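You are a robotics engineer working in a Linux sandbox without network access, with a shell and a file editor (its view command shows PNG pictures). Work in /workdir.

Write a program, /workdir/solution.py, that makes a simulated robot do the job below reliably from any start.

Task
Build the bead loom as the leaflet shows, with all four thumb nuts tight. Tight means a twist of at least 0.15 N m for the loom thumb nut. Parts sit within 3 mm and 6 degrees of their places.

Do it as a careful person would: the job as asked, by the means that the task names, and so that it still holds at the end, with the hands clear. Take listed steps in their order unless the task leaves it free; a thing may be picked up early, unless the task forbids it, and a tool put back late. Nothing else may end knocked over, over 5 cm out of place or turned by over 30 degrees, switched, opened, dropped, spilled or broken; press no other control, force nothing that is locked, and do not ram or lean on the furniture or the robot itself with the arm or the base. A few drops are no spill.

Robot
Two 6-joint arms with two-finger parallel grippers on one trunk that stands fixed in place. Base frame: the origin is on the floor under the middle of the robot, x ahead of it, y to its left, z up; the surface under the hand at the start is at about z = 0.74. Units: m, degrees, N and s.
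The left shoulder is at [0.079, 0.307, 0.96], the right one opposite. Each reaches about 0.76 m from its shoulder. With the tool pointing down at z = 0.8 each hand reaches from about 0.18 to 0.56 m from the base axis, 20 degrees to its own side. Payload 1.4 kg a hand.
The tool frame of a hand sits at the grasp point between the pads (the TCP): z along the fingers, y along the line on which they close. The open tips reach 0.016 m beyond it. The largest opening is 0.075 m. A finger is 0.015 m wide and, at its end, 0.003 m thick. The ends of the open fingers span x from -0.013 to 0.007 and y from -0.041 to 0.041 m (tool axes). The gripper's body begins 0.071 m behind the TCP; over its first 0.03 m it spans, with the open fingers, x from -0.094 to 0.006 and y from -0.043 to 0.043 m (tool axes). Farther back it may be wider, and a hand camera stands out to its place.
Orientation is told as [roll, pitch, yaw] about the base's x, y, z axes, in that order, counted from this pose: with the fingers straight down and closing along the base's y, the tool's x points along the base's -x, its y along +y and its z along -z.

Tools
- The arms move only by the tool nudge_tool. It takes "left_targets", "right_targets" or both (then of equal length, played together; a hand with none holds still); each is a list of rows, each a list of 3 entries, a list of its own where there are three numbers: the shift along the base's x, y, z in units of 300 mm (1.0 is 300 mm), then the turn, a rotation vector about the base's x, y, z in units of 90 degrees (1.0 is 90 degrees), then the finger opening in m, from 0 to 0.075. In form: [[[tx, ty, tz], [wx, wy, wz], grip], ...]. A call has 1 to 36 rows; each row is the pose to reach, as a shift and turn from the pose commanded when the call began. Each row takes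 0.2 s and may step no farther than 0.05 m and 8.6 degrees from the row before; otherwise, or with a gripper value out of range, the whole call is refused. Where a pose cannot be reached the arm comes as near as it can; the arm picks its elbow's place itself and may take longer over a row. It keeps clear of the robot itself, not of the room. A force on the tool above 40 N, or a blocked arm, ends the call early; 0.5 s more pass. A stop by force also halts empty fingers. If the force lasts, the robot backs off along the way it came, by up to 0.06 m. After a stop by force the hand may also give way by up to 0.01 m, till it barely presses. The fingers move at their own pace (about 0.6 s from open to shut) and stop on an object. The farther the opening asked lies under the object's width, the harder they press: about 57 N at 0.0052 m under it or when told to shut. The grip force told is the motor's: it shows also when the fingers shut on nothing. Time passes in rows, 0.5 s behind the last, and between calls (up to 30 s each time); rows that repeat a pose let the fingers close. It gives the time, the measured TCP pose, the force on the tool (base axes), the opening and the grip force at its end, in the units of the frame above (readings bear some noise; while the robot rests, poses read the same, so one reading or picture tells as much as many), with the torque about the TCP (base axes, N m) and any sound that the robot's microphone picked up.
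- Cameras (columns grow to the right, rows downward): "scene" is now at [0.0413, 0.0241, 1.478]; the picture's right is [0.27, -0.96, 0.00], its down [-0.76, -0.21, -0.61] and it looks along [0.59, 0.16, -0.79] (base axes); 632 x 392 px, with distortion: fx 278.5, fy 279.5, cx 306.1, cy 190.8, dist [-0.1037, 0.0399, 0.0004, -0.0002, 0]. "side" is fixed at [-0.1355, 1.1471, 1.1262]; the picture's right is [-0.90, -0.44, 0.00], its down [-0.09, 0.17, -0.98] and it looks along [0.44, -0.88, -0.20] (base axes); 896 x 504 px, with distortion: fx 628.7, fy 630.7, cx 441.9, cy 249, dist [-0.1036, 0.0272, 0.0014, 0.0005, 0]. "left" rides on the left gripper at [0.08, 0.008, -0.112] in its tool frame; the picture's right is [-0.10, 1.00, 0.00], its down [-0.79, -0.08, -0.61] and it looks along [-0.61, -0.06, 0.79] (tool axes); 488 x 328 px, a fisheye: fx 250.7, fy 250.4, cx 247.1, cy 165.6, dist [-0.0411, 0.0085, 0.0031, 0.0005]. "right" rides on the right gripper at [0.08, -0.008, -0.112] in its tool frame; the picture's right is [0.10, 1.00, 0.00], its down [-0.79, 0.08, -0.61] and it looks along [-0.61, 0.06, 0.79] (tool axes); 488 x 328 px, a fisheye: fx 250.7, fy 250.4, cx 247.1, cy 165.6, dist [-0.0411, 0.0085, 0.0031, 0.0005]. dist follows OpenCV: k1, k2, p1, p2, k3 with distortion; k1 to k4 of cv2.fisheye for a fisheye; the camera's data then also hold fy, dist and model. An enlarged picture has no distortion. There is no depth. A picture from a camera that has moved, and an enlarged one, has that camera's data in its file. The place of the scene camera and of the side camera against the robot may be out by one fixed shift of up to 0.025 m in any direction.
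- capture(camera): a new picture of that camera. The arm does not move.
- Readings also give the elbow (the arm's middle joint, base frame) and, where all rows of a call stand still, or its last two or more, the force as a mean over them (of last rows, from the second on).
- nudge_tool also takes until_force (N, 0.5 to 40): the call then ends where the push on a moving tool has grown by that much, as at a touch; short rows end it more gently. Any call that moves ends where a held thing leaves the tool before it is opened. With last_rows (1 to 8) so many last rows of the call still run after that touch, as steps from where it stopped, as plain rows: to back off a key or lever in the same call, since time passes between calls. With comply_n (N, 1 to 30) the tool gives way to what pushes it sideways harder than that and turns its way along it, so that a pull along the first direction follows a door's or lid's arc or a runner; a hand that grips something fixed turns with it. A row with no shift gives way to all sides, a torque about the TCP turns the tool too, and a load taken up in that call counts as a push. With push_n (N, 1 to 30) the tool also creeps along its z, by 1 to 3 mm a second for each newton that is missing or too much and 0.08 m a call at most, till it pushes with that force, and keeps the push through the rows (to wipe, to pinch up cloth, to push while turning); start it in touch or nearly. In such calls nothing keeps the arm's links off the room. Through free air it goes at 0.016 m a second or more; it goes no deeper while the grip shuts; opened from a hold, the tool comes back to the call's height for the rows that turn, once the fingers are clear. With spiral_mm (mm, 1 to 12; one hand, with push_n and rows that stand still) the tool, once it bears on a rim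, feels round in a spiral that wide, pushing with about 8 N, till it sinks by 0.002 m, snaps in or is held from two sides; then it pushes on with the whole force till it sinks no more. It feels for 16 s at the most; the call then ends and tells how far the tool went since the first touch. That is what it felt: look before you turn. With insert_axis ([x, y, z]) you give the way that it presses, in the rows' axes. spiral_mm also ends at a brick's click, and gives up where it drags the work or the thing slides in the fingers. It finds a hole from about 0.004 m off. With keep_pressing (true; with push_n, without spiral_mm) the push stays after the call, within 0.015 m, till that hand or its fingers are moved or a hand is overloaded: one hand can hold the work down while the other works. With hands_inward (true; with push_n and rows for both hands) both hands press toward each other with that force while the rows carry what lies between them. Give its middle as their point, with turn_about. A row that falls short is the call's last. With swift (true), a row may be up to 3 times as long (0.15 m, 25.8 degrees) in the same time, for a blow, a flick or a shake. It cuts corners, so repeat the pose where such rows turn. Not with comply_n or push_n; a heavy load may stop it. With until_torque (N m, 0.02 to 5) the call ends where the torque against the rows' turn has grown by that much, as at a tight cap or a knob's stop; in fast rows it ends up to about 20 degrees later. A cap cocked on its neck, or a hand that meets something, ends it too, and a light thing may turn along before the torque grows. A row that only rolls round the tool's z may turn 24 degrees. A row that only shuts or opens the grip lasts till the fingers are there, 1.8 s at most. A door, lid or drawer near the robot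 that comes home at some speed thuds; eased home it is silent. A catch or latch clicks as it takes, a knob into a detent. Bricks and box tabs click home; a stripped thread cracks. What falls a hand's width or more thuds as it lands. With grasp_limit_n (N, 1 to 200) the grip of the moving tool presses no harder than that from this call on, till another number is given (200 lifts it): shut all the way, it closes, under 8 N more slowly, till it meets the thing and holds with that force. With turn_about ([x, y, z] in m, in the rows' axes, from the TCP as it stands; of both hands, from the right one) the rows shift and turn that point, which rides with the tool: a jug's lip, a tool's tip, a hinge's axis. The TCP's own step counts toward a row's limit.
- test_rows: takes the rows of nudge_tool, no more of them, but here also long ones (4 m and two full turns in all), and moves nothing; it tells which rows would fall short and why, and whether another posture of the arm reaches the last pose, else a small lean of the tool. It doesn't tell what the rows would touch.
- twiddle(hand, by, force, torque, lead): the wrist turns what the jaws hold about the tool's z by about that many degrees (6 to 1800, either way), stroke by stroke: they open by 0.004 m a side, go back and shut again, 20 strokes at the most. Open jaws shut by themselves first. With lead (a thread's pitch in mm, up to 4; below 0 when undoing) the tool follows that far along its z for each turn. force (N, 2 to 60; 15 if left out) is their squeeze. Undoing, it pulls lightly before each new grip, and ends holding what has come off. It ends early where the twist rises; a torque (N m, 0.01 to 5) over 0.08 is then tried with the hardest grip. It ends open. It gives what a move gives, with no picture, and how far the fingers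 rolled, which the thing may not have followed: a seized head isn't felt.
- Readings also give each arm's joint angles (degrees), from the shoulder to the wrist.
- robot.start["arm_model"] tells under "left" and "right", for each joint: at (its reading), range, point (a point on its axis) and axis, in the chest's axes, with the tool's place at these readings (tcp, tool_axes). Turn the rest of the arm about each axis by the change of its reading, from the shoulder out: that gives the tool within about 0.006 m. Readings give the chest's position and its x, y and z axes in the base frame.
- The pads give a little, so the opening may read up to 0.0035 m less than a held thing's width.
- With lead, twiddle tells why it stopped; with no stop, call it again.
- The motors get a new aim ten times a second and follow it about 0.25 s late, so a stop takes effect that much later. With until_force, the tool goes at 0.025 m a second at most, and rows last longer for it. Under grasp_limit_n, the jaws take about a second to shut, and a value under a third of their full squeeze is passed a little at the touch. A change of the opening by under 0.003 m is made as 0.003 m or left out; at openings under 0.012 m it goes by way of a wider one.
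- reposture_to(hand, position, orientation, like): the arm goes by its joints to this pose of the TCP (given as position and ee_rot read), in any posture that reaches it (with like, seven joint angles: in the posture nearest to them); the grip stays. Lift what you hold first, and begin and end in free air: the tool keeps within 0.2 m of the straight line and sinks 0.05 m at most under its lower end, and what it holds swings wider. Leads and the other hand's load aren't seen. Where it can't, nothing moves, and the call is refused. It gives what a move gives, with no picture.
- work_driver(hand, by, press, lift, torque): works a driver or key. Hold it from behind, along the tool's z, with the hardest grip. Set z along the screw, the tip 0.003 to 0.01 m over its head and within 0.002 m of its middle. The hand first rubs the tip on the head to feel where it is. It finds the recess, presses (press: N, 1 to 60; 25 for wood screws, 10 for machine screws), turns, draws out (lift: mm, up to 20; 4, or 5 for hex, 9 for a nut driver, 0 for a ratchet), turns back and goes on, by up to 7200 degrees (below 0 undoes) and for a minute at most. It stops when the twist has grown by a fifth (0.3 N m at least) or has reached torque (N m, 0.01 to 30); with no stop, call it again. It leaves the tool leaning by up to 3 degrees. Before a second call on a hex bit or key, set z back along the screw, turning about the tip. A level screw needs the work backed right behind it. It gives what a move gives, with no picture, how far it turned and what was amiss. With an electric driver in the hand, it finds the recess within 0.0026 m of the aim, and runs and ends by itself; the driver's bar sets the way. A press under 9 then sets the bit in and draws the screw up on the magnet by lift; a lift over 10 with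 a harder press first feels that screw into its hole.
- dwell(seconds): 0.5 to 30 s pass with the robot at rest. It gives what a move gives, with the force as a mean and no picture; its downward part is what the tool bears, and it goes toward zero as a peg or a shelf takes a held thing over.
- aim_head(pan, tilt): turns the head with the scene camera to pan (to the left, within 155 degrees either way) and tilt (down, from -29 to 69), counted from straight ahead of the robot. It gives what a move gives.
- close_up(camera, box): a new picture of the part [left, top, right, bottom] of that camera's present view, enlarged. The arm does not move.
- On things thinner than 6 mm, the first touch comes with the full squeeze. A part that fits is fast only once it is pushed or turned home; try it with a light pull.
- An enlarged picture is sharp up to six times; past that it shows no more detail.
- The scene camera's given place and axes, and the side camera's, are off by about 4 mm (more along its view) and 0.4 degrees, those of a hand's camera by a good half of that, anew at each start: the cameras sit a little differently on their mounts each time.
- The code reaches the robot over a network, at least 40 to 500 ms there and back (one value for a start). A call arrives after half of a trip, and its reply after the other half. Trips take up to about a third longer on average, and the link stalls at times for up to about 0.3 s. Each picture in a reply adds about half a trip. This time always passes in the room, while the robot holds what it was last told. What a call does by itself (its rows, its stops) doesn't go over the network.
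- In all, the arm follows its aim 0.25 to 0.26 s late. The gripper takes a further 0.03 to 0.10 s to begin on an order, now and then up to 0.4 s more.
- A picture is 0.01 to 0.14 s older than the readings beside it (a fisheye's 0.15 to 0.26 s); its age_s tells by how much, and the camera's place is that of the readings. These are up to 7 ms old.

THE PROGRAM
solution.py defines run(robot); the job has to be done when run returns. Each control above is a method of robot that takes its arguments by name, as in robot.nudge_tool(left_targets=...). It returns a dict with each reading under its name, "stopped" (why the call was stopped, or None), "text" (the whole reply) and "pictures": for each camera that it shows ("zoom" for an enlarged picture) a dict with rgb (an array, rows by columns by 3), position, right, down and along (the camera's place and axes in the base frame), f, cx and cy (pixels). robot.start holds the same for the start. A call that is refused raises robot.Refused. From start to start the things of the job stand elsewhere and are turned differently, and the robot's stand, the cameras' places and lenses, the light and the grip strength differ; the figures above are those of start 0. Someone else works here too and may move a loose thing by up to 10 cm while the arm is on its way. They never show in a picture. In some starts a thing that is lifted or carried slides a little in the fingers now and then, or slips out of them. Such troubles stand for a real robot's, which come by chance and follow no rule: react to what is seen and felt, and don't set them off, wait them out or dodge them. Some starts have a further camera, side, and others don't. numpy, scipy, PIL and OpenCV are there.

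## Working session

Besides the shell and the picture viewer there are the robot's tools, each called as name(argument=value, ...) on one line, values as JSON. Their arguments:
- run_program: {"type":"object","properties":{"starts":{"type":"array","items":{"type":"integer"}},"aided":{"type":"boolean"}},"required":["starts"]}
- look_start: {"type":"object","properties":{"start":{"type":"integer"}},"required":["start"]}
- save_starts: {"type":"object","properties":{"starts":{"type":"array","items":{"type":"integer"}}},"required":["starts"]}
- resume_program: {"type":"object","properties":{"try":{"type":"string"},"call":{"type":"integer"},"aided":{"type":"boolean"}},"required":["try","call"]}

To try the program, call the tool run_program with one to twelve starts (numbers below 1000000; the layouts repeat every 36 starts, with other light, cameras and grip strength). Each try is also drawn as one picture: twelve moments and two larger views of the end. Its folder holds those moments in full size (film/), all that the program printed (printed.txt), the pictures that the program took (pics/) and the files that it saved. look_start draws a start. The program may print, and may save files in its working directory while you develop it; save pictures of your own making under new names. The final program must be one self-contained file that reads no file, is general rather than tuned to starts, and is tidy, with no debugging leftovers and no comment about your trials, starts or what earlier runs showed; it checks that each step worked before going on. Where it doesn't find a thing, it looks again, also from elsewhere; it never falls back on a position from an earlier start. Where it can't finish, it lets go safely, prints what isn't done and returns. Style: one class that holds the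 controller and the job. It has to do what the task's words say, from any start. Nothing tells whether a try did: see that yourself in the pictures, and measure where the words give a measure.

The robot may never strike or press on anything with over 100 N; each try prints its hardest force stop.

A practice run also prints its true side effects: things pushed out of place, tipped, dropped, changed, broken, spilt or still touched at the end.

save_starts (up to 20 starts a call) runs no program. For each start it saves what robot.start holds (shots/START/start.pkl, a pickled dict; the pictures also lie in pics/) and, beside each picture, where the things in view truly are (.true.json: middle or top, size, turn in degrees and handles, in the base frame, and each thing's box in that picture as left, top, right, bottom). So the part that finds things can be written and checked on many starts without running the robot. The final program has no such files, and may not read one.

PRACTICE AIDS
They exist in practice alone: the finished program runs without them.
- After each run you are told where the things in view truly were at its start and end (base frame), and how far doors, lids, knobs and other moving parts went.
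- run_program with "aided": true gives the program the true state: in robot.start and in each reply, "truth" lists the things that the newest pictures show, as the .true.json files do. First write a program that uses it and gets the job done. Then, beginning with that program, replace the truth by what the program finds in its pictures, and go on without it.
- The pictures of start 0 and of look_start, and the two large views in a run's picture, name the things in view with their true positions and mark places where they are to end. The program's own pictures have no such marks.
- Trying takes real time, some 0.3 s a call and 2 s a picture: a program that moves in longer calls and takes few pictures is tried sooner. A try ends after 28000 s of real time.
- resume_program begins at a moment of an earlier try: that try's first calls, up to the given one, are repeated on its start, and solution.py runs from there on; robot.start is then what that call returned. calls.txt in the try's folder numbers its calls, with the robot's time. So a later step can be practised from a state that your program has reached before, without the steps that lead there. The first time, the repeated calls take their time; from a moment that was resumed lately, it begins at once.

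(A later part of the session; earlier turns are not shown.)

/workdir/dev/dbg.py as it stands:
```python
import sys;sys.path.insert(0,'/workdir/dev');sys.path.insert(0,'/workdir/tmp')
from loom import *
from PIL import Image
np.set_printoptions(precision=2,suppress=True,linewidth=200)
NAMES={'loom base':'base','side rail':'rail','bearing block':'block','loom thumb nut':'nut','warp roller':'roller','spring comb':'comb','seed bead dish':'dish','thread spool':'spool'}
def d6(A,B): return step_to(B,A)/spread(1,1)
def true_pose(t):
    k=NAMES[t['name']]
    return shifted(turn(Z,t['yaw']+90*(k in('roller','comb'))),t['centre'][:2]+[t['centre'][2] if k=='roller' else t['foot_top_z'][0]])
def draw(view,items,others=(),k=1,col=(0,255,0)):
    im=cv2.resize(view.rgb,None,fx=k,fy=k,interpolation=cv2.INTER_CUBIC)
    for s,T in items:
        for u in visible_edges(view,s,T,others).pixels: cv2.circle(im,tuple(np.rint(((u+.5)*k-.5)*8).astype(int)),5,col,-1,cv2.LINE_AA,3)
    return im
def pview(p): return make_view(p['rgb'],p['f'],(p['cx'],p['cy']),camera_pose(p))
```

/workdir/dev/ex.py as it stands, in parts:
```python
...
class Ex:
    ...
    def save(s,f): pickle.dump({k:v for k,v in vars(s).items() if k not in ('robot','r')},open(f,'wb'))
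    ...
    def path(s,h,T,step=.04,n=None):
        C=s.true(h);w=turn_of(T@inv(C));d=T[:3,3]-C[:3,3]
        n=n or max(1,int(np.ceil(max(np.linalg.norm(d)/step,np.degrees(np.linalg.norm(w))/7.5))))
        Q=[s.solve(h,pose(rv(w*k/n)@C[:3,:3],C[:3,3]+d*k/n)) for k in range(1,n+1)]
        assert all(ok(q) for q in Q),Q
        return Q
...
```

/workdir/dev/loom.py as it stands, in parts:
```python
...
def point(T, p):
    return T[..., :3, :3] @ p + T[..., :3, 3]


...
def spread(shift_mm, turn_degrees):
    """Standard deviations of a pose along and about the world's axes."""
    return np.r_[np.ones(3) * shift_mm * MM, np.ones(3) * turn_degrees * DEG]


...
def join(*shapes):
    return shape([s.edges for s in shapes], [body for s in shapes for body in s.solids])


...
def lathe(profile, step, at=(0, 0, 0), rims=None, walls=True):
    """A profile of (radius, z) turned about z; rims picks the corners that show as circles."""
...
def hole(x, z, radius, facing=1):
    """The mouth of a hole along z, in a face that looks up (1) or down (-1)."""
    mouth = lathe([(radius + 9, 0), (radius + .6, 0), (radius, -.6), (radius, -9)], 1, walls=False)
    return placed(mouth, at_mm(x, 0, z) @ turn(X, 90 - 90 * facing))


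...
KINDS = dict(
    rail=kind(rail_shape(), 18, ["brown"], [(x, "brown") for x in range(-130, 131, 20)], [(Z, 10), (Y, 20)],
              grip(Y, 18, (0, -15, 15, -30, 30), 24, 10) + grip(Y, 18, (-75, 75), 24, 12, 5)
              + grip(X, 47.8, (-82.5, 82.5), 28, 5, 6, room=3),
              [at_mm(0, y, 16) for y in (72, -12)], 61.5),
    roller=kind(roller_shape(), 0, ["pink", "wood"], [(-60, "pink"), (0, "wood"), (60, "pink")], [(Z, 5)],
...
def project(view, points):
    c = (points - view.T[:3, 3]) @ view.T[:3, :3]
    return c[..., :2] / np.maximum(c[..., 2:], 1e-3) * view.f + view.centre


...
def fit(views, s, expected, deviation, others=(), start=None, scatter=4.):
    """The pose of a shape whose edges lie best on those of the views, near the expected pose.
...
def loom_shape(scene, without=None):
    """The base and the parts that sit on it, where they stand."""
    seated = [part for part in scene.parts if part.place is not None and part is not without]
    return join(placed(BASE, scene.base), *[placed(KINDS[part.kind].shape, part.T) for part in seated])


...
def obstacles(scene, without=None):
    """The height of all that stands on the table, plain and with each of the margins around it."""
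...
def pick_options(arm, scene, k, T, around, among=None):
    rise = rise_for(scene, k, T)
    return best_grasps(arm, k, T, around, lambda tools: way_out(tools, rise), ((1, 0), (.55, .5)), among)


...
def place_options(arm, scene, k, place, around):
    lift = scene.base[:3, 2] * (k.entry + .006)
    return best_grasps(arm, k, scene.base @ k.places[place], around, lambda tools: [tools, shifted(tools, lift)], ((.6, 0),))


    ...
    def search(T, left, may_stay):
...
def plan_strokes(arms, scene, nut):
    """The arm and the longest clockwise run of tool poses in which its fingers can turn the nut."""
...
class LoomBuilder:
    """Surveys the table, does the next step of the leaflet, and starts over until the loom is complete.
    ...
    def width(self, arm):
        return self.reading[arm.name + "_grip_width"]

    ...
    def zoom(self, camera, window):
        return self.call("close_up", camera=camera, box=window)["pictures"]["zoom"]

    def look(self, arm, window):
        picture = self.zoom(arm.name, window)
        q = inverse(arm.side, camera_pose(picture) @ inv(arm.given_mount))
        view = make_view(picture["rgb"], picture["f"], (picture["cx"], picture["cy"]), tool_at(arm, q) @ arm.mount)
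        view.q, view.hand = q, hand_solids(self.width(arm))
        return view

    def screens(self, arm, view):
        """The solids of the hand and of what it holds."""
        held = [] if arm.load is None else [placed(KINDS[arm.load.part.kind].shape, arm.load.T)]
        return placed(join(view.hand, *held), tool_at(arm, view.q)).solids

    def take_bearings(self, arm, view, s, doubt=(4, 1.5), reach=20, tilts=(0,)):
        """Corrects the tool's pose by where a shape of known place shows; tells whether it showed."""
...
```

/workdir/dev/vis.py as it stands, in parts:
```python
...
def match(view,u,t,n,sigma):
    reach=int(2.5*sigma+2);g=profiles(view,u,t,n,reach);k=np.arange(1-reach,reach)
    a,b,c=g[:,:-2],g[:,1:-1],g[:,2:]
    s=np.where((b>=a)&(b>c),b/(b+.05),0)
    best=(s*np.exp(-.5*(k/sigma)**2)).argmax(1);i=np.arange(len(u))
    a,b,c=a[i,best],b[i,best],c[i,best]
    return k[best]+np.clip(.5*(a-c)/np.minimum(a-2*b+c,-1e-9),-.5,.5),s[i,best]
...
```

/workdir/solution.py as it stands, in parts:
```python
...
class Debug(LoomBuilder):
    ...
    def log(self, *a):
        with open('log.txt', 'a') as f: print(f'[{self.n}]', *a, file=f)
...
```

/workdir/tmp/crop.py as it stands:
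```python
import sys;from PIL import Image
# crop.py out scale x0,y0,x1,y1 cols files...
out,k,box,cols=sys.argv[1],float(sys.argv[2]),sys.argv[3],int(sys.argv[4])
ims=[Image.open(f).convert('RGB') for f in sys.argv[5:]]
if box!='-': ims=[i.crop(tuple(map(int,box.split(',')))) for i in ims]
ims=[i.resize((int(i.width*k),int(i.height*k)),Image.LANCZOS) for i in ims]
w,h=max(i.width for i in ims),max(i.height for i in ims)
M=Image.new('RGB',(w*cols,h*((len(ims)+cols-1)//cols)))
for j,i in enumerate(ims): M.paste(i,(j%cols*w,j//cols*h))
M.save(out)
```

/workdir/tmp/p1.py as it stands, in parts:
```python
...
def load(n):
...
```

View /workdir/tmp/a.png

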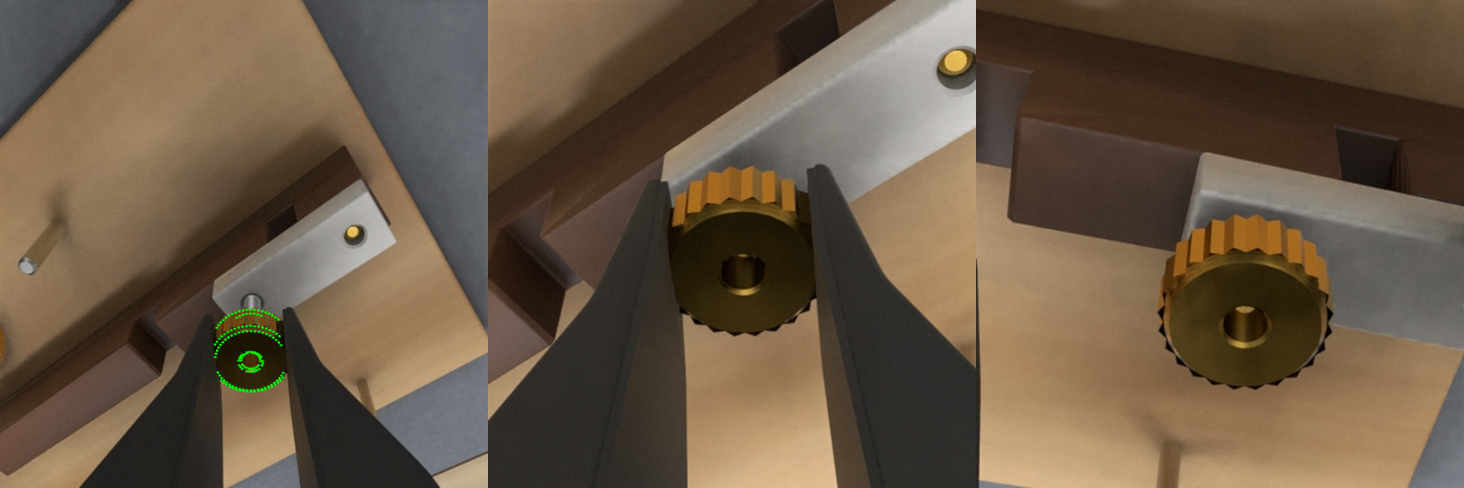

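```bash
cd /workdir; cat > tmp/lg.py <<'E'
"""compact digest of run logs: python3 tmp/lg.py 019 [start..]"""
import sys,glob,re,numpy as np
for d in sorted(glob.glob(f'runs/{sys.argv[1]}_start*')):
    n=d.split('start')[1]
    if sys.argv[2:] and n not in sys.argv[2:]: continue
    out=[];cur=None;t=0;rep=None
    for l in open(d+'/log.txt'):
        m=re.match(r'\[(\d+)\]\s+(\S+)(.*)',l)
        if not m: continue
        c,w,rest=m.groups()
        if w=='CARRY':
            a=rest.split();arm='L' if ' left ' in rest else 'R';to=re.search(r'-> (\S)',rest).group(1)
            cost=float(re.search(r'cost (\S+)',rest).group(1))
            out.append(f"{a[0][:3]}{to if to!='[' else '~'}{arm}"+(f'(c{cost:.0f})' if cost>3 else ''));cur=c
        elif w=='TIGHTEN': out.append('T'+rest.strip());cur=c;k=0
        elif w=='stroke':
            k+=1;out[-1]=out[-1].split('#')[0]+f'#{k}'
        elif w=='BASE': cur=c
        elif w in('held','world','near') and cur:
            v=np.array(re.search(r'\[(.*?)\]',rest).group(1).split(),float);s=float(rest.split()[0][1:])
            if np.abs(v[:3]).max()>(2 if w=='held' else 4) or np.abs(v[3:]).max()>2 or s<.3: out.append(f'<{c} {w} s{s} {" ".join(f"{x:.0f}" for x in v)}>')
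        elif w=='spiral': out.append(f'<{c} spiral{"+" if "sank" in rest else "-"}>')
        elif w=='stop' and 'until' not in rest and 'spiral' not in rest: out.append(f'<{c} stop {rest[:70]}>')
        elif w=='SETBACK': out.append(f'!!{c} {rest[15:-2]}!!')
        elif w=='SURVEY':
            t=rest.split()[1];g=rest[rest.index('gone'):]
            if g.strip()!='gone [] new []': out.append(f'{{{c} '+re.sub(r"['\"]|, None|\.\d(?!\d)",'',g).replace('gone [] ','').replace(' new []','')+'}')
    print(f'== {n} t={t}:',' '.join(out))
E
python3 tmp/lg.py 019; grep -A12 "^\[37[5-9]\] *stop" runs/019_start0/log.txt >/dev/null; sed -n '376,378p;388,390p' runs/019_start0/calls.txt; grep SURVEY runs/019_start5/log.txt | cut -c1-90
```

```text
== 0 t=1995: spo~R rai0R rai1L rol0L rol1R <163 near s0.05 1 0 0 -0 0 -2> !!163 the roller is not where it was!! {171 gone [(roller)] new [roller[ 704 -255  754]m0.91]} rol1R com1R com0L blo1R blo0L <282 world s0.56 -1 5 -3 2 0 -0> blo3R blo2L nut1R <377 spiral-> <389 spiral-> <401 spiral-> <413 spiral-> !!416 the nut does not go into its place!! nut1R <444 spiral-> <456 spiral+> T1#14 nut0L <555 spiral-> <567 spiral-> T0#16 nut3R T3#13 nut2L <773 spiral-> <785 spiral-> <797 spiral-> !!800 the nut does not go into its place!! nut2L <839 spiral-> <851 spiral-> <864 spiral-> !!867 the nut does not go into its place!! {879 gone [(nut)] new [nut[335 261 750. ]m0.93]} nut2L <903 spiral-> <915 spiral-> <927 spiral-> !!930 the nut does not go into its place!!
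== 2 t=1510: spo~R rai0R rai1L <119 held s0.52 -2 0 0 -0 -1 -0> rol0L rol1R com1R com~L(c11) com~L(c4) com0L <281 spiral+> blo1R blo0L blo3R blo2L <401 spiral-> <405 held s0.53 0 -0 -0 -0 -6 -0> nut1R T1#13 nut0L T0#15 nut3R T3#13 nut2L T2#14 dis0L <810 world s0.55 -0 -0 -4 1 -1 0> <817 held s0.54 0 -0 -3 0 -1 -0> spo0R
== 3 t=633: spo~R <48 held s0.43 -0 0 -3 -0 -1 -0> rai1R rai0L rol1L <143 world s0.52 5 3 -2 -0 1 -0> rol0R <189 stop  {} stopped in row 7 (right hand): the held thing left the tool;> !!189 the roller left the fingers!! {196 new [roller[ 576 -218  765]m0.96]} rol0R com1L com0R <263 held s0.5 1 -0 2 -0 0 -0> blo2R blo3L blo0R blo1L <369 held s0.51 -2 -0 -1 -0 2 0> nut2R <413 spiral-> <425 spiral-> <437 spiral-> !!440 the nut does not go into its place!!
== 5 t=685: dis~L spo~R {103 gone [(rail), (rail), (roller), (roller), (dish), (comb), (comb), (nut), (nut)] new [rail[563 289 749]m1.03, rail[ 563 -135.   750]m1.00, roller[ 688 -180.   765]m0.95, roller[718 419 762]m0.92, dish[466 414 750. ]m0.87, comb[477 347 750]m0.94, comb[ 477 -193  750. ]m0.94, nut[ 513 -262  750. ]m0.94, nut[ 453 -263  750. ]m0.94]} rai1L <122 spiral+> rai0R <144 held s0.51 -1 -0 -3 -0 -0 -0> rol0R <163 world s0.44 5 -1 -3 -0 2 -0> <163 near s0.48 1 0 2 0 -2 0> rol1L(c4) <199 stop  {} stopped in row 6 (left hand): the held thing left the tool; > !!199 the roller left the fingers!! {206 new [roller[748 369 759]m0.92]} rol~L(c6) {232 gone [(roller)] new [roller[545.  297 764]m0.96]} rol1L com1L com0R blo3L blo2L <348 world s0.39 -10 -2 3 0 2 0> <348 near s0.25 -0 0 -0 0 -1 -1> !!348 the block is not where it was!! blo2L <358 world s0.41 7 -0 -0 1 3 -0> <358 near s0.51 2 -0 1 0 -3 -0> !!386 there is no way to take the block!! !!392 there is no way to take the block!! !!398 there is no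 way to take the block!!
376 671.9 s nudge_tool
377 689.6 s nudge_tool
378 691.4 s nudge_tool
388 704.2 s nudge_tool
389 721.3 s nudge_tool
390 722.8 s nudge_tool
[36] SURVEY t 84 16 base [670.   71.2 748.1] [ 1.1 -0.1 91.6] gone [] new []
[58] SURVEY t 121 16 base [670.1  71.2 748. ] [ 1.1 -0.1 91.6] gone [] new []
[80] SURVEY t 162 16 base [670.2  71.2 747.9] [ 1.1 -0.1 91.7] gone [] new []
[103] SURVEY t 217 16 base [475.   60.3 749.6] [-0.2 -0.3 88. ] gone [('rail', None), ('ra
[134] SURVEY t 278 16 base [475.2  60.1 749.5] [ 0.3 -0.1 88.1] gone [] new []
[161] SURVEY t 325 16 base [475.2  60.1 749.6] [-0.5 -0.4 88. ] gone [] new []
[188] SURVEY t 369 16 base [475.3  60.4 749.5] [-0.7 -0.3 87.9] gone [] new []
[206] SURVEY t 399 16 base [475.4  60.4 749.4] [-0.7 -0.2 87.9] gone [] new ['roller[748.8
[232] SURVEY t 443 16 base [475.4  60.4 749.3] [-0.7 -0.2 87.9] gone [('roller', None)] ne
[263] SURVEY t 490 16 base [475.3  60.4 749.4] [-0.6 -0.4 88.1] gone [] new []
[293] SURVEY t 535 16 base [475.3  60.5 749.4] [-0.6 -0.3 88. ] gone [] new []
[320] SURVEY t 577 16 base [475.4  60.5 749.4] [-0.7 -0.4 88.1] gone [] new []
[346] SURVEY t 620 16 base [475.4  60.5 749.4] [-0.7 -0.4 88.1] gone [] new []
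[356] SURVEY t 636 16 base [475.3  60.5 749.5] [-0.7 -0.4 88.1] gone [] new []
[386] SURVEY t 685 16 base [475.4  60.4 749.5] [-0.6 -0.4 88.1] gone [] new []
[392] SURVEY t 685 16 base [475.4  60.4 749.5] [-0.6 -0.4 88.1] gone [] new []
[398] SURVEY t 685 16 base [475.4  60.4 749.5] [-0.6 -0.4 88.1] gone [] new []
[404] SURVEY t 685 16 base [475.4  60.4 749.5] [-0.6 -0.4 88.1] gone [] new []
```

```bash
cd /workdir; cat > tmp/st.py <<'E'
import sys,glob,re,numpy as np
np.set_printoptions(precision=1,suppress=True,linewidth=200)
D={}
for d in sorted(sum([glob.glob(f'runs/{a}_start*') for a in sys.argv[1:]],[])):
    kind=None
    for l in open(d+'/log.txt'):
        m=re.match(r'\[(\d+)\]\s+(\S+)(.*)',l)
        if not m: continue
        c,w,rest=m.groups()
        if w=='CARRY': kind=rest.split()[0];k=0;phase='pick'
        if w in('TIGHTEN','BASE'): kind=None
        if not kind: continue
        if w=='shut': phase='place'
        if w in('held','near','settle','feel'):
            v=np.array(re.search(r'\[(.*?)\]',rest).group(1).split(),float)
            if w=='held': k+=1;D.setdefault((kind,'held'+str(min(k,2))),[]).append(v)
            elif w=='near': D.setdefault((kind,w),[]).append(v)
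            else: D.setdefault(('all',w+phase),[]).append(v)
for key in sorted(D):
    v=np.array(D[key]);print(*key,len(v),'med',np.median(v,0),'sd',v.std(0))
E
python3 tmp/st.py 019
cat > tmp/n1.py <<'E'
import sys;sys.path.insert(0,'dev')
from dbg import *
import pickle
d=pickle.load(open('runs/019_start5/state386.pkl','rb'));S=d['scene'];k=KINDS['block']
for p in S.parts:
    if p.kind=='block' and p.place is None:
        ar=obstacles(S,p)
        for a in d['arms']:
            print(p.T[:3,3],a.name,pick_options(a,S,k,p.T,ar).costs.min(),[place_options(a,S,k,i,ar).costs.min() for i in range(4)],a.drift[:3,3]*1000,a.error)
print([(p.kind,p.place) for p in S.parts])
E
python3 tmp/n1.py
```

```text
all feelpick 62 med [-0.2  0.1 -0.1  0.   0.   0. ] sd [0.9 0.8 1.1 0.2 0.2 0.2]
all feelplace 107 med [-0.3  0.   4.1  0.   0.   0. ] sd [1.5 1.1 9.8 0.3 0.3 0.2]
all settlepick 124 med [-0.2  0.   0.   0.   0.   0. ] sd [0.7 0.7 0.8 0.2 0.2 0.2]
all settleplace 71 med [ 0.  -0.2  0.   0.   0.   0. ] sd [1.  0.7 1.6 0.2 0.2 0.2]
block held1 14 med [-1.1  0.  -0.2  0.   0.2  0. ] sd [1.1 0.1 0.7 0.1 0.7 0.2]
block held2 30 med [ 0.1  0.  -0.2  0.   0.   0. ] sd [0.2 0.  0.3 0.  1.1 0.1]
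block near 15 med [ 0.  -0.1 -0.2  0.1  0.  -0.1] sd [0.4 0.5 0.3 0.2 0.7 0.3]
comb held1 10 med [-0.6  0.   0.2  0.   0.1  0.1] sd [1.  0.2 1.1 0.1 0.4 0.2]
comb held2 18 med [0. 0. 0. 0. 0. 0.] sd [0.1 0.1 0.4 0.1 0.4 0.1]
comb near 10 med [-0.1 -0.1 -0.1  0.2  0.2  0. ] sd [0.7 1.1 0.3 0.6 0.4 0.5]
dish held1 2 med [-0.8 -0.1 -1.5  0.1 -0.7  0. ] sd [0.8 0.1 1.3 0.1 0.1 0. ]
dish held2 2 med [ 0.1  0.  -0.2  0.2 -0.2  0. ] sd [0.2 0.  0.2 0.  0.2 0. ]
dish near 2 med [ 0.1 -0.1 -0.1 -0.8  0.1  0. ] sd [0.3 0.  0.4 0.8 0.8 0. ]
nut held1 12 med [ 0.2  0.  -1.6  0.  -0.1  0. ] sd [0.8 0.  0.5 0.  0.3 0. ]
nut held2 58 med [ 0.3  0.  -0.7  0.   0.3  0. ] sd [0.3 0.1 0.3 0.  0.3 0. ]
nut near 12 med [-0.1  0.1  0.2  0.  -0.1  0. ] sd [0.5 0.3 0.1 0.3 0.2 0. ]
rail held1 8 med [-0.5 -0.1 -0.3  0.  -0.2  0. ] sd [0.8 0.1 1.3 0.1 0.4 0.1]
rail held2 16 med [0. 0. 0. 0. 0. 0.] sd [0.1 0.  0.2 0.  0.2 0.1]
rail near 8 med [ 0.4 -0.1 -0.6 -0.1 -0.2  0. ] sd [0.2 0.3 0.3 0.2 0.2 0. ]
roller held1 9 med [-0.3 -0.1 -0.7  0.  -0.2  0. ] sd [0.8 0.1 0.8 0.1 0.2 0.1]
roller held2 16 med [ 0.1  0.  -0.1  0.   0.   0. ] sd [0.  0.  0.1 0.  0.1 0.1]
roller near 12 med [0.2 0.  0.1 0.  0.1 0. ] sd [0.4 0.4 0.6 0.1 0.7 0.4]
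spool held1 5 med [-0.3  0.  -0.9  0.  -0.1  0. ] sd [0.9 0.1 1.  0.1 0.3 0. ]
spool held2 2 med [ 0.2  0.1 -0.2  0.  -0.1  0. ] sd [0.1 0.1 0.  0.  0.1 0. ]
spool near 5 med [-0.3  0.1  0.2 -0.1  0.2  0. ] sd [0.6 0.5 0.2 0.2 0.4 0. ]
[ 0.81 -0.01  0.74] left inf [np.float64(0.027387949977266946), np.float64(0.000306231043336862), np.float64(2.3974459223253253), np.float64(2.2003062310433372)] [0. 0. 0.] [-0.45 -0.2   0.39 -2.13  0.13 -0.39  3.98  1.93  0.92]
[ 0.81 -0.01  0.74] right inf [np.float64(0.00023464215543583659), np.float64(0.2847067401503634), np.float64(2.2324813628548603), np.float64(2.955520790162041)] [0. 0. 0.] [-0.61 -0.07 -0.06 -1.72  1.16  4.43  0.08  0.27 -0.47]
[0.8  0.12 0.74] left inf [np.float64(0.027387949977266946), np.float64(0.000306231043336862), np.float64(2.3974459223253253), np.float64(2.2003062310433372)] [0. 0. 0.] [-0.45 -0.2   0.39 -2.13  0.13 -0.39  3.98  1.93  0.92]
[0.8  0.12 0.74] right inf [np.float64(0.00023464215543583659), np.float64(0.2847067401503634), np.float64(2.2324813628548603), np.float64(2.955520790162041)] [0. 0. 0.] [-0.61 -0.07 -0.06 -1.72  1.16  4.43  0.08  0.27 -0.47]
[('spool', None), ('block', 3), ('block', 2), ('block', None), ('block', None), ('nut', None), ('nut', None), ('rail', 1), ('rail', 0), ('roller', 0), ('dish', None), ('comb', 1), ('comb', 0), ('nut', None), ('nut', None), ('roller', 1)]
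```

```bash
cd /workdir; python3 tmp/crop.py tmp/a.png .75 - 1 runs/019_start5/s0036.jpg; python3 - <<'E'
import sys;sys.path.insert(0,'dev')
from dbg import *
import pickle
for n in (0,2,3,5):
    S=pickle.load(open(f'runs/019_start{n}/state36.pkl','rb'))['scene'];print(n,S.leaflet is not None and (S.leaflet[:3,3],S.leaflet[:2,0]),S.board[:3,3],[round(p.merit,2) for p in S.parts if p.kind=='block'])
E
```

```text
0 (array([0.69, 0.08, 0.74]), array([ 0.18, -0.98])) [ 0.45 -0.01  0.75] [np.float64(0.95), np.float64(0.94), np.float64(0.93), np.float64(0.88)]
2 (array([ 0.7 , -0.01,  0.74]), array([ 0.06, -1.  ])) [ 0.46 -0.    0.75] [np.float64(0.97), np.float64(0.95), np.float64(0.94), np.float64(0.93)]
3 (array([0.71, 0.1 , 0.74]), array([-0.08, -1.  ])) [0.49 0.04 0.75] [np.float64(1.01), np.float64(0.97), np.float64(0.97), np.float64(0.82)]
5 (array([ 0.83, -0.01,  0.74]), array([ 0.05, -1.  ])) [0.57 0.08 0.75] [np.float64(0.97), np.float64(0.93), np.float64(0.7), np.float64(0.7)]
```

View /workdir/tmp/a.png

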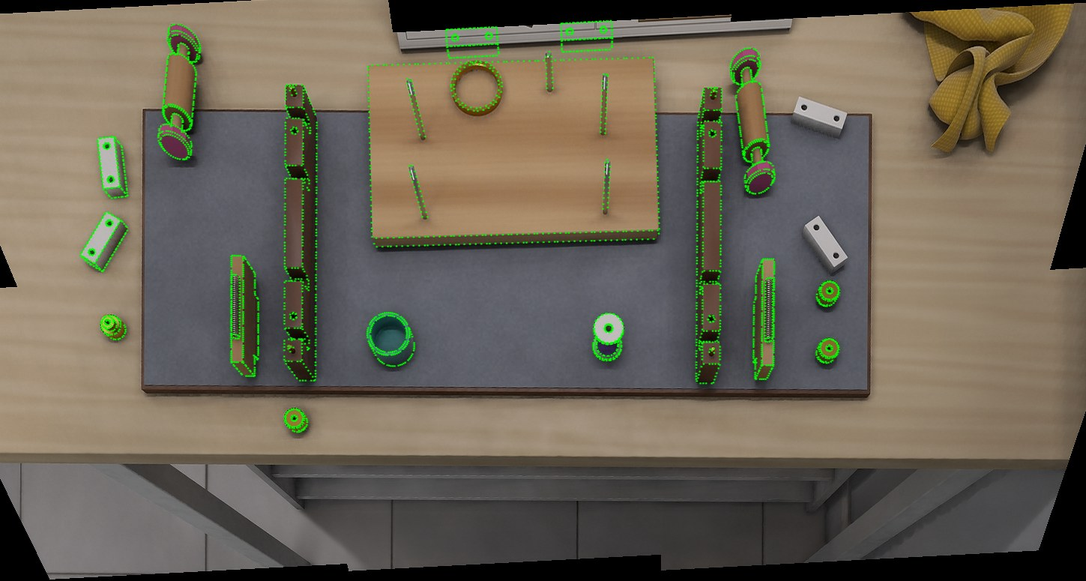

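```bash
cd /workdir; cat > dev/replay.py <<'E'
from dbg import *
import pickle,glob,json,re
def picture(run,call):
    calls=[int(l.split()[0]) for l in open(f'/workdir/runs/{run}/calls.txt') if 'close_up' in l]
    f=sorted(glob.glob(f'/workdir/runs/{run}/pics/*_zoom.png'),key=lambda f:int(f.split('/')[-1].split('_')[0]))[calls.index(call)]
    p=json.load(open(f[:-3]+'json'));p['rgb']=np.array(Image.open(f).convert('RGB'));return p
def state(run,call):
    n=max(c for c in (int(re.search(r'state(\d+)',f).group(1)) for f in glob.glob(f'/workdir/runs/{run}/state*.pkl')) if c<=call)
    b=LoomBuilder.__new__(LoomBuilder);vars(b).update(pickle.load(open(f'/workdir/runs/{run}/state{n}.pkl','rb')));return b
def hand_view(b,arm,run,call,width):
    b.zoom=lambda c,w: picture(run,call);b.reading={arm.name+'_grip_width':width};return b.look(arm,None)
def events(run):
    for l in open(f'/workdir/runs/{run}/log.txt'):
        m=re.match(r'\[(\d+)\]\s+(\S+)(.*)',l)
        if m: yield int(m.group(1)),m.group(2),m.group(3)
def tiles(run,call):
    return [picture(run,c) for c in range(call-5,call+1)]
E
cat > tmp/n2.py <<'E'
import sys;sys.path.insert(0,'dev')
from replay import *
V=[]
for run in ('019_start0','019_start2'):
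    mode=None
    for c,w,rest in events(run):
        if w=='TIGHTEN': b=state(run,c);nut=[p for p in b.scene.parts if p.kind=='nut' and p.place==int(rest)][0];arm,_=plan_strokes(b.arms,b.scene,nut);mode=1
        elif w in('CARRY','SURVEY'): mode=None
        elif w=='world' and mode:
            v=hand_view(b,arm,run,c,.032);b.take_bearings(arm,v,loom_shape(b.scene,nut));v.scr=b.screens(arm,v);V.append((v,nut.T))
pickle.dump(V,open('tmp/nutviews.pkl','wb'))
print(len(V),V[0][0].f)
E
python3 tmp/n2.py; cat > tmp/n3.py <<'E'
import sys;sys.path.insert(0,'dev')
from replay import *
V=pickle.load(open('tmp/nutviews.pkl','rb'))
def test(name,s):
    E=[];sc=[]
    for v,T in V:
        f=fit([v],s,T,spread(8,(.5,.5,.01)),v.scr,scatter=2);d=f.T[:3,3]-T[:3,3];E.append(d@v.T[:3,:3]*1000);sc.append(f.score)
    print(name,'cam xyz med',np.median(E,0),'sd',np.std(E,0),'score',np.mean(sc).round(3))
test('old',KINDS['nut'].shape)
for ro,zt,zb,rt,rh,rims in [(10.3,13.2,5,9.3,2.5,(1,2,3,4)),(10.3,12.6,5,9.5,2.5,(1,2,3,4)),(10.5,12.6,5,9.5,2.5,None),(10.5,13.2,5,9.7,2.5,None),(10.3,13,5,10,2.5,(1,2,3,5)),(10.5,13.5,5,10,2.5,(1,2,3,4)),(10.3,13.5,4.5,10,2.5,(1,2,3,4))]:
    test(str((ro,zt,zb,rt,rh,rims)),join(lathe([(0,0),(6.3,0),(6.3,zb),(ro,zb),(ro,zt),(rt,14),(0,14)],1,rims=rims),hole(0,14,rh),hole(0,0,rh,-1)))
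v,T=V[4];c=project(v,point(T,Z*.01)).astype(int)
ims=[]
for v,T in V[1::5][:4]:
    c=project(v,point(T,Z*.009)).astype(int);k=5;ims.append(draw(v,[(KINDS['nut'].shape,T)],v.scr,k)[(c[1]-34)*k:(c[1]+34)*k,(c[0]-34)*k:(c[0]+34)*k])
Image.fromarray(np.hstack(ims)).save('tmp/a.png')
E
python3 tmp/n3.py
```

```text
21 357.1
old cam xyz med [-0.19  0.33 -5.22] sd [0.43 0.37 1.08] score 0.514
(10.3, 13.2, 5, 9.3, 2.5, (1, 2, 3, 4)) cam xyz med [-0.22  0.34 -4.12] sd [0.49 0.43 1.52] score 0.51
(10.3, 12.6, 5, 9.5, 2.5, (1, 2, 3, 4)) cam xyz med [-0.16  0.23 -3.92] sd [0.47 0.38 0.97] score 0.476
(10.5, 12.6, 5, 9.5, 2.5, None) cam xyz med [-0.18  0.19 -3.49] sd [0.44 0.42 1.21] score 0.51
(10.5, 13.2, 5, 9.7, 2.5, None) cam xyz med [-0.21  0.04 -3.04] sd [0.43 0.42 1.29] score 0.516
(10.3, 13, 5, 10, 2.5, (1, 2, 3, 5)) cam xyz med [-0.19 -0.03 -3.1 ] sd [0.46 0.4  1.62] score 0.53
(10.5, 13.5, 5, 10, 2.5, (1, 2, 3, 4)) cam xyz med [-0.22  0.08 -2.23] sd [0.49 0.37 1.28] score 0.509
(10.3, 13.5, 4.5, 10, 2.5, (1, 2, 3, 4)) cam xyz med [-0.12  0.08 -2.08] sd [0.5  0.35 1.51] score 0.492
```

View /workdir/tmp/a.png

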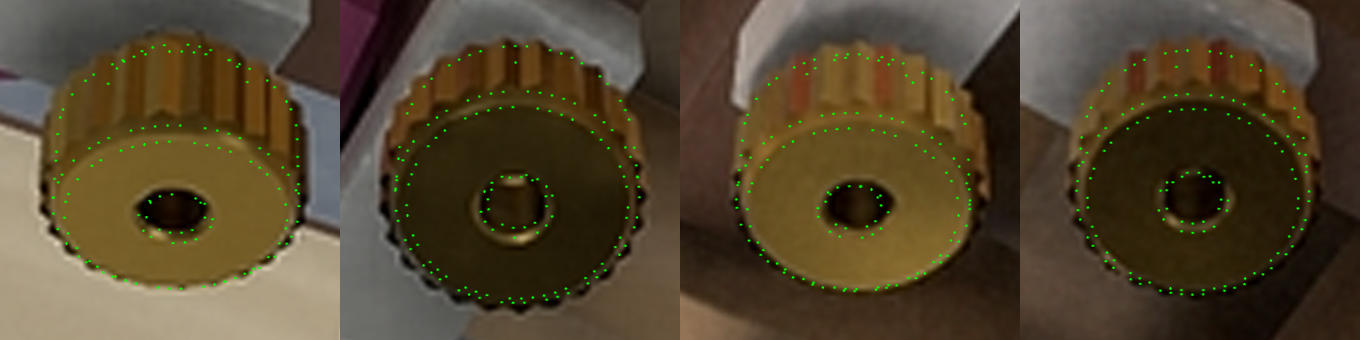

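```bash
cd /workdir; export OMP_NUM_THREADS=1 OPENBLAS_NUM_THREADS=1; cat > tmp/n3.py <<'E'
import sys;sys.path.insert(0,'dev')
from replay import *
V=pickle.load(open('tmp/nutviews.pkl','rb'))
def test(s):
    E=[];sc=[];g=[]
    for v,T in V:
        f=fit([v],s,T,spread(8,(.5,.5,.01)),v.scr,scatter=2);d=f.T[:3,3]-T[:3,3];E.append(d@v.T[:3,:3]*1000);sc.append(f.score)
    return np.median(E,0),np.std(E,0),np.mean(sc).round(3)
def mk(ro,zt,zb,rt,rh,rims): return join(lathe([(0,0),(6.3,0),(6.3,zb),(ro,zb),(ro,zt),(rt,14),(0,14)],1,rims=rims),hole(0,14,rh),hole(0,0,rh,-1))
for rims in (None,(1,2,3,4),(1,2,3,5)):
  for p in [(10.7,13,4.2,9.7,2.6),(10.7,13,4.7,9.9,2.6),(10.8,13.3,4.5,9.7,2.7),(10.9,13,4.5,9.7,2.5),(10.7,13.4,4,9.5,2.5)]: print(rims,p,*test(mk(*p,rims)))
E
python3 tmp/n3.py
```

```text
None (10.7, 13, 4.2, 9.7, 2.6) [-0.18 -0.15 -0.32] [0.45 0.42 1.07] 0.514
None (10.7, 13, 4.7, 9.9, 2.6) [-0.2  -0.2  -0.74] [0.45 0.43 1.19] 0.514
None (10.8, 13.3, 4.5, 9.7, 2.7) [-0.23 -0.28 -0.22] [0.45 0.4  0.92] 0.519
None (10.9, 13, 4.5, 9.7, 2.5) [-0.23 -0.23  0.04] [0.45 0.41 0.95] 0.515
None (10.7, 13.4, 4, 9.5, 2.5) [-0.2  -0.27 -0.31] [0.45 0.4  1.02] 0.515
(1, 2, 3, 4) (10.7, 13, 4.2, 9.7, 2.6) [-0.23 -0.04 -0.22] [0.48 0.39 1.15] 0.506
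(1, 2, 3, 4) (10.7, 13, 4.7, 9.9, 2.6) [-0.22  0.05 -1.14] [0.48 0.41 1.19] 0.503
(1, 2, 3, 4) (10.8, 13.3, 4.5, 9.7, 2.7) [-0.26 -0.42  0.79] [0.49 0.38 1.03] 0.519
(1, 2, 3, 4) (10.9, 13, 4.5, 9.7, 2.5) [-0.2  -0.23  0.59] [0.48 0.39 0.99] 0.513
(1, 2, 3, 4) (10.7, 13.4, 4, 9.5, 2.5) [-0.2  -0.41  1.35] [0.5  0.41 1.48] 0.517
(1, 2, 3, 5) (10.7, 13, 4.2, 9.7, 2.6) [-0.25 -0.18 -1.15] [0.44 0.44 0.95] 0.547
(1, 2, 3, 5) (10.7, 13, 4.7, 9.9, 2.6) [-0.22 -0.25 -1.23] [0.43 0.41 1.03] 0.547
(1, 2, 3, 5) (10.8, 13.3, 4.5, 9.7, 2.7) [-0.26 -0.18 -1.32] [0.44 0.43 0.89] 0.551
(1, 2, 3, 5) (10.9, 13, 4.5, 9.7, 2.5) [-0.23 -0.23 -1.04] [0.43 0.45 0.95] 0.55
(1, 2, 3, 5) (10.7, 13.4, 4, 9.5, 2.5) [-0.23 -0.01 -1.76] [0.43 0.45 1.01] 0.542
```

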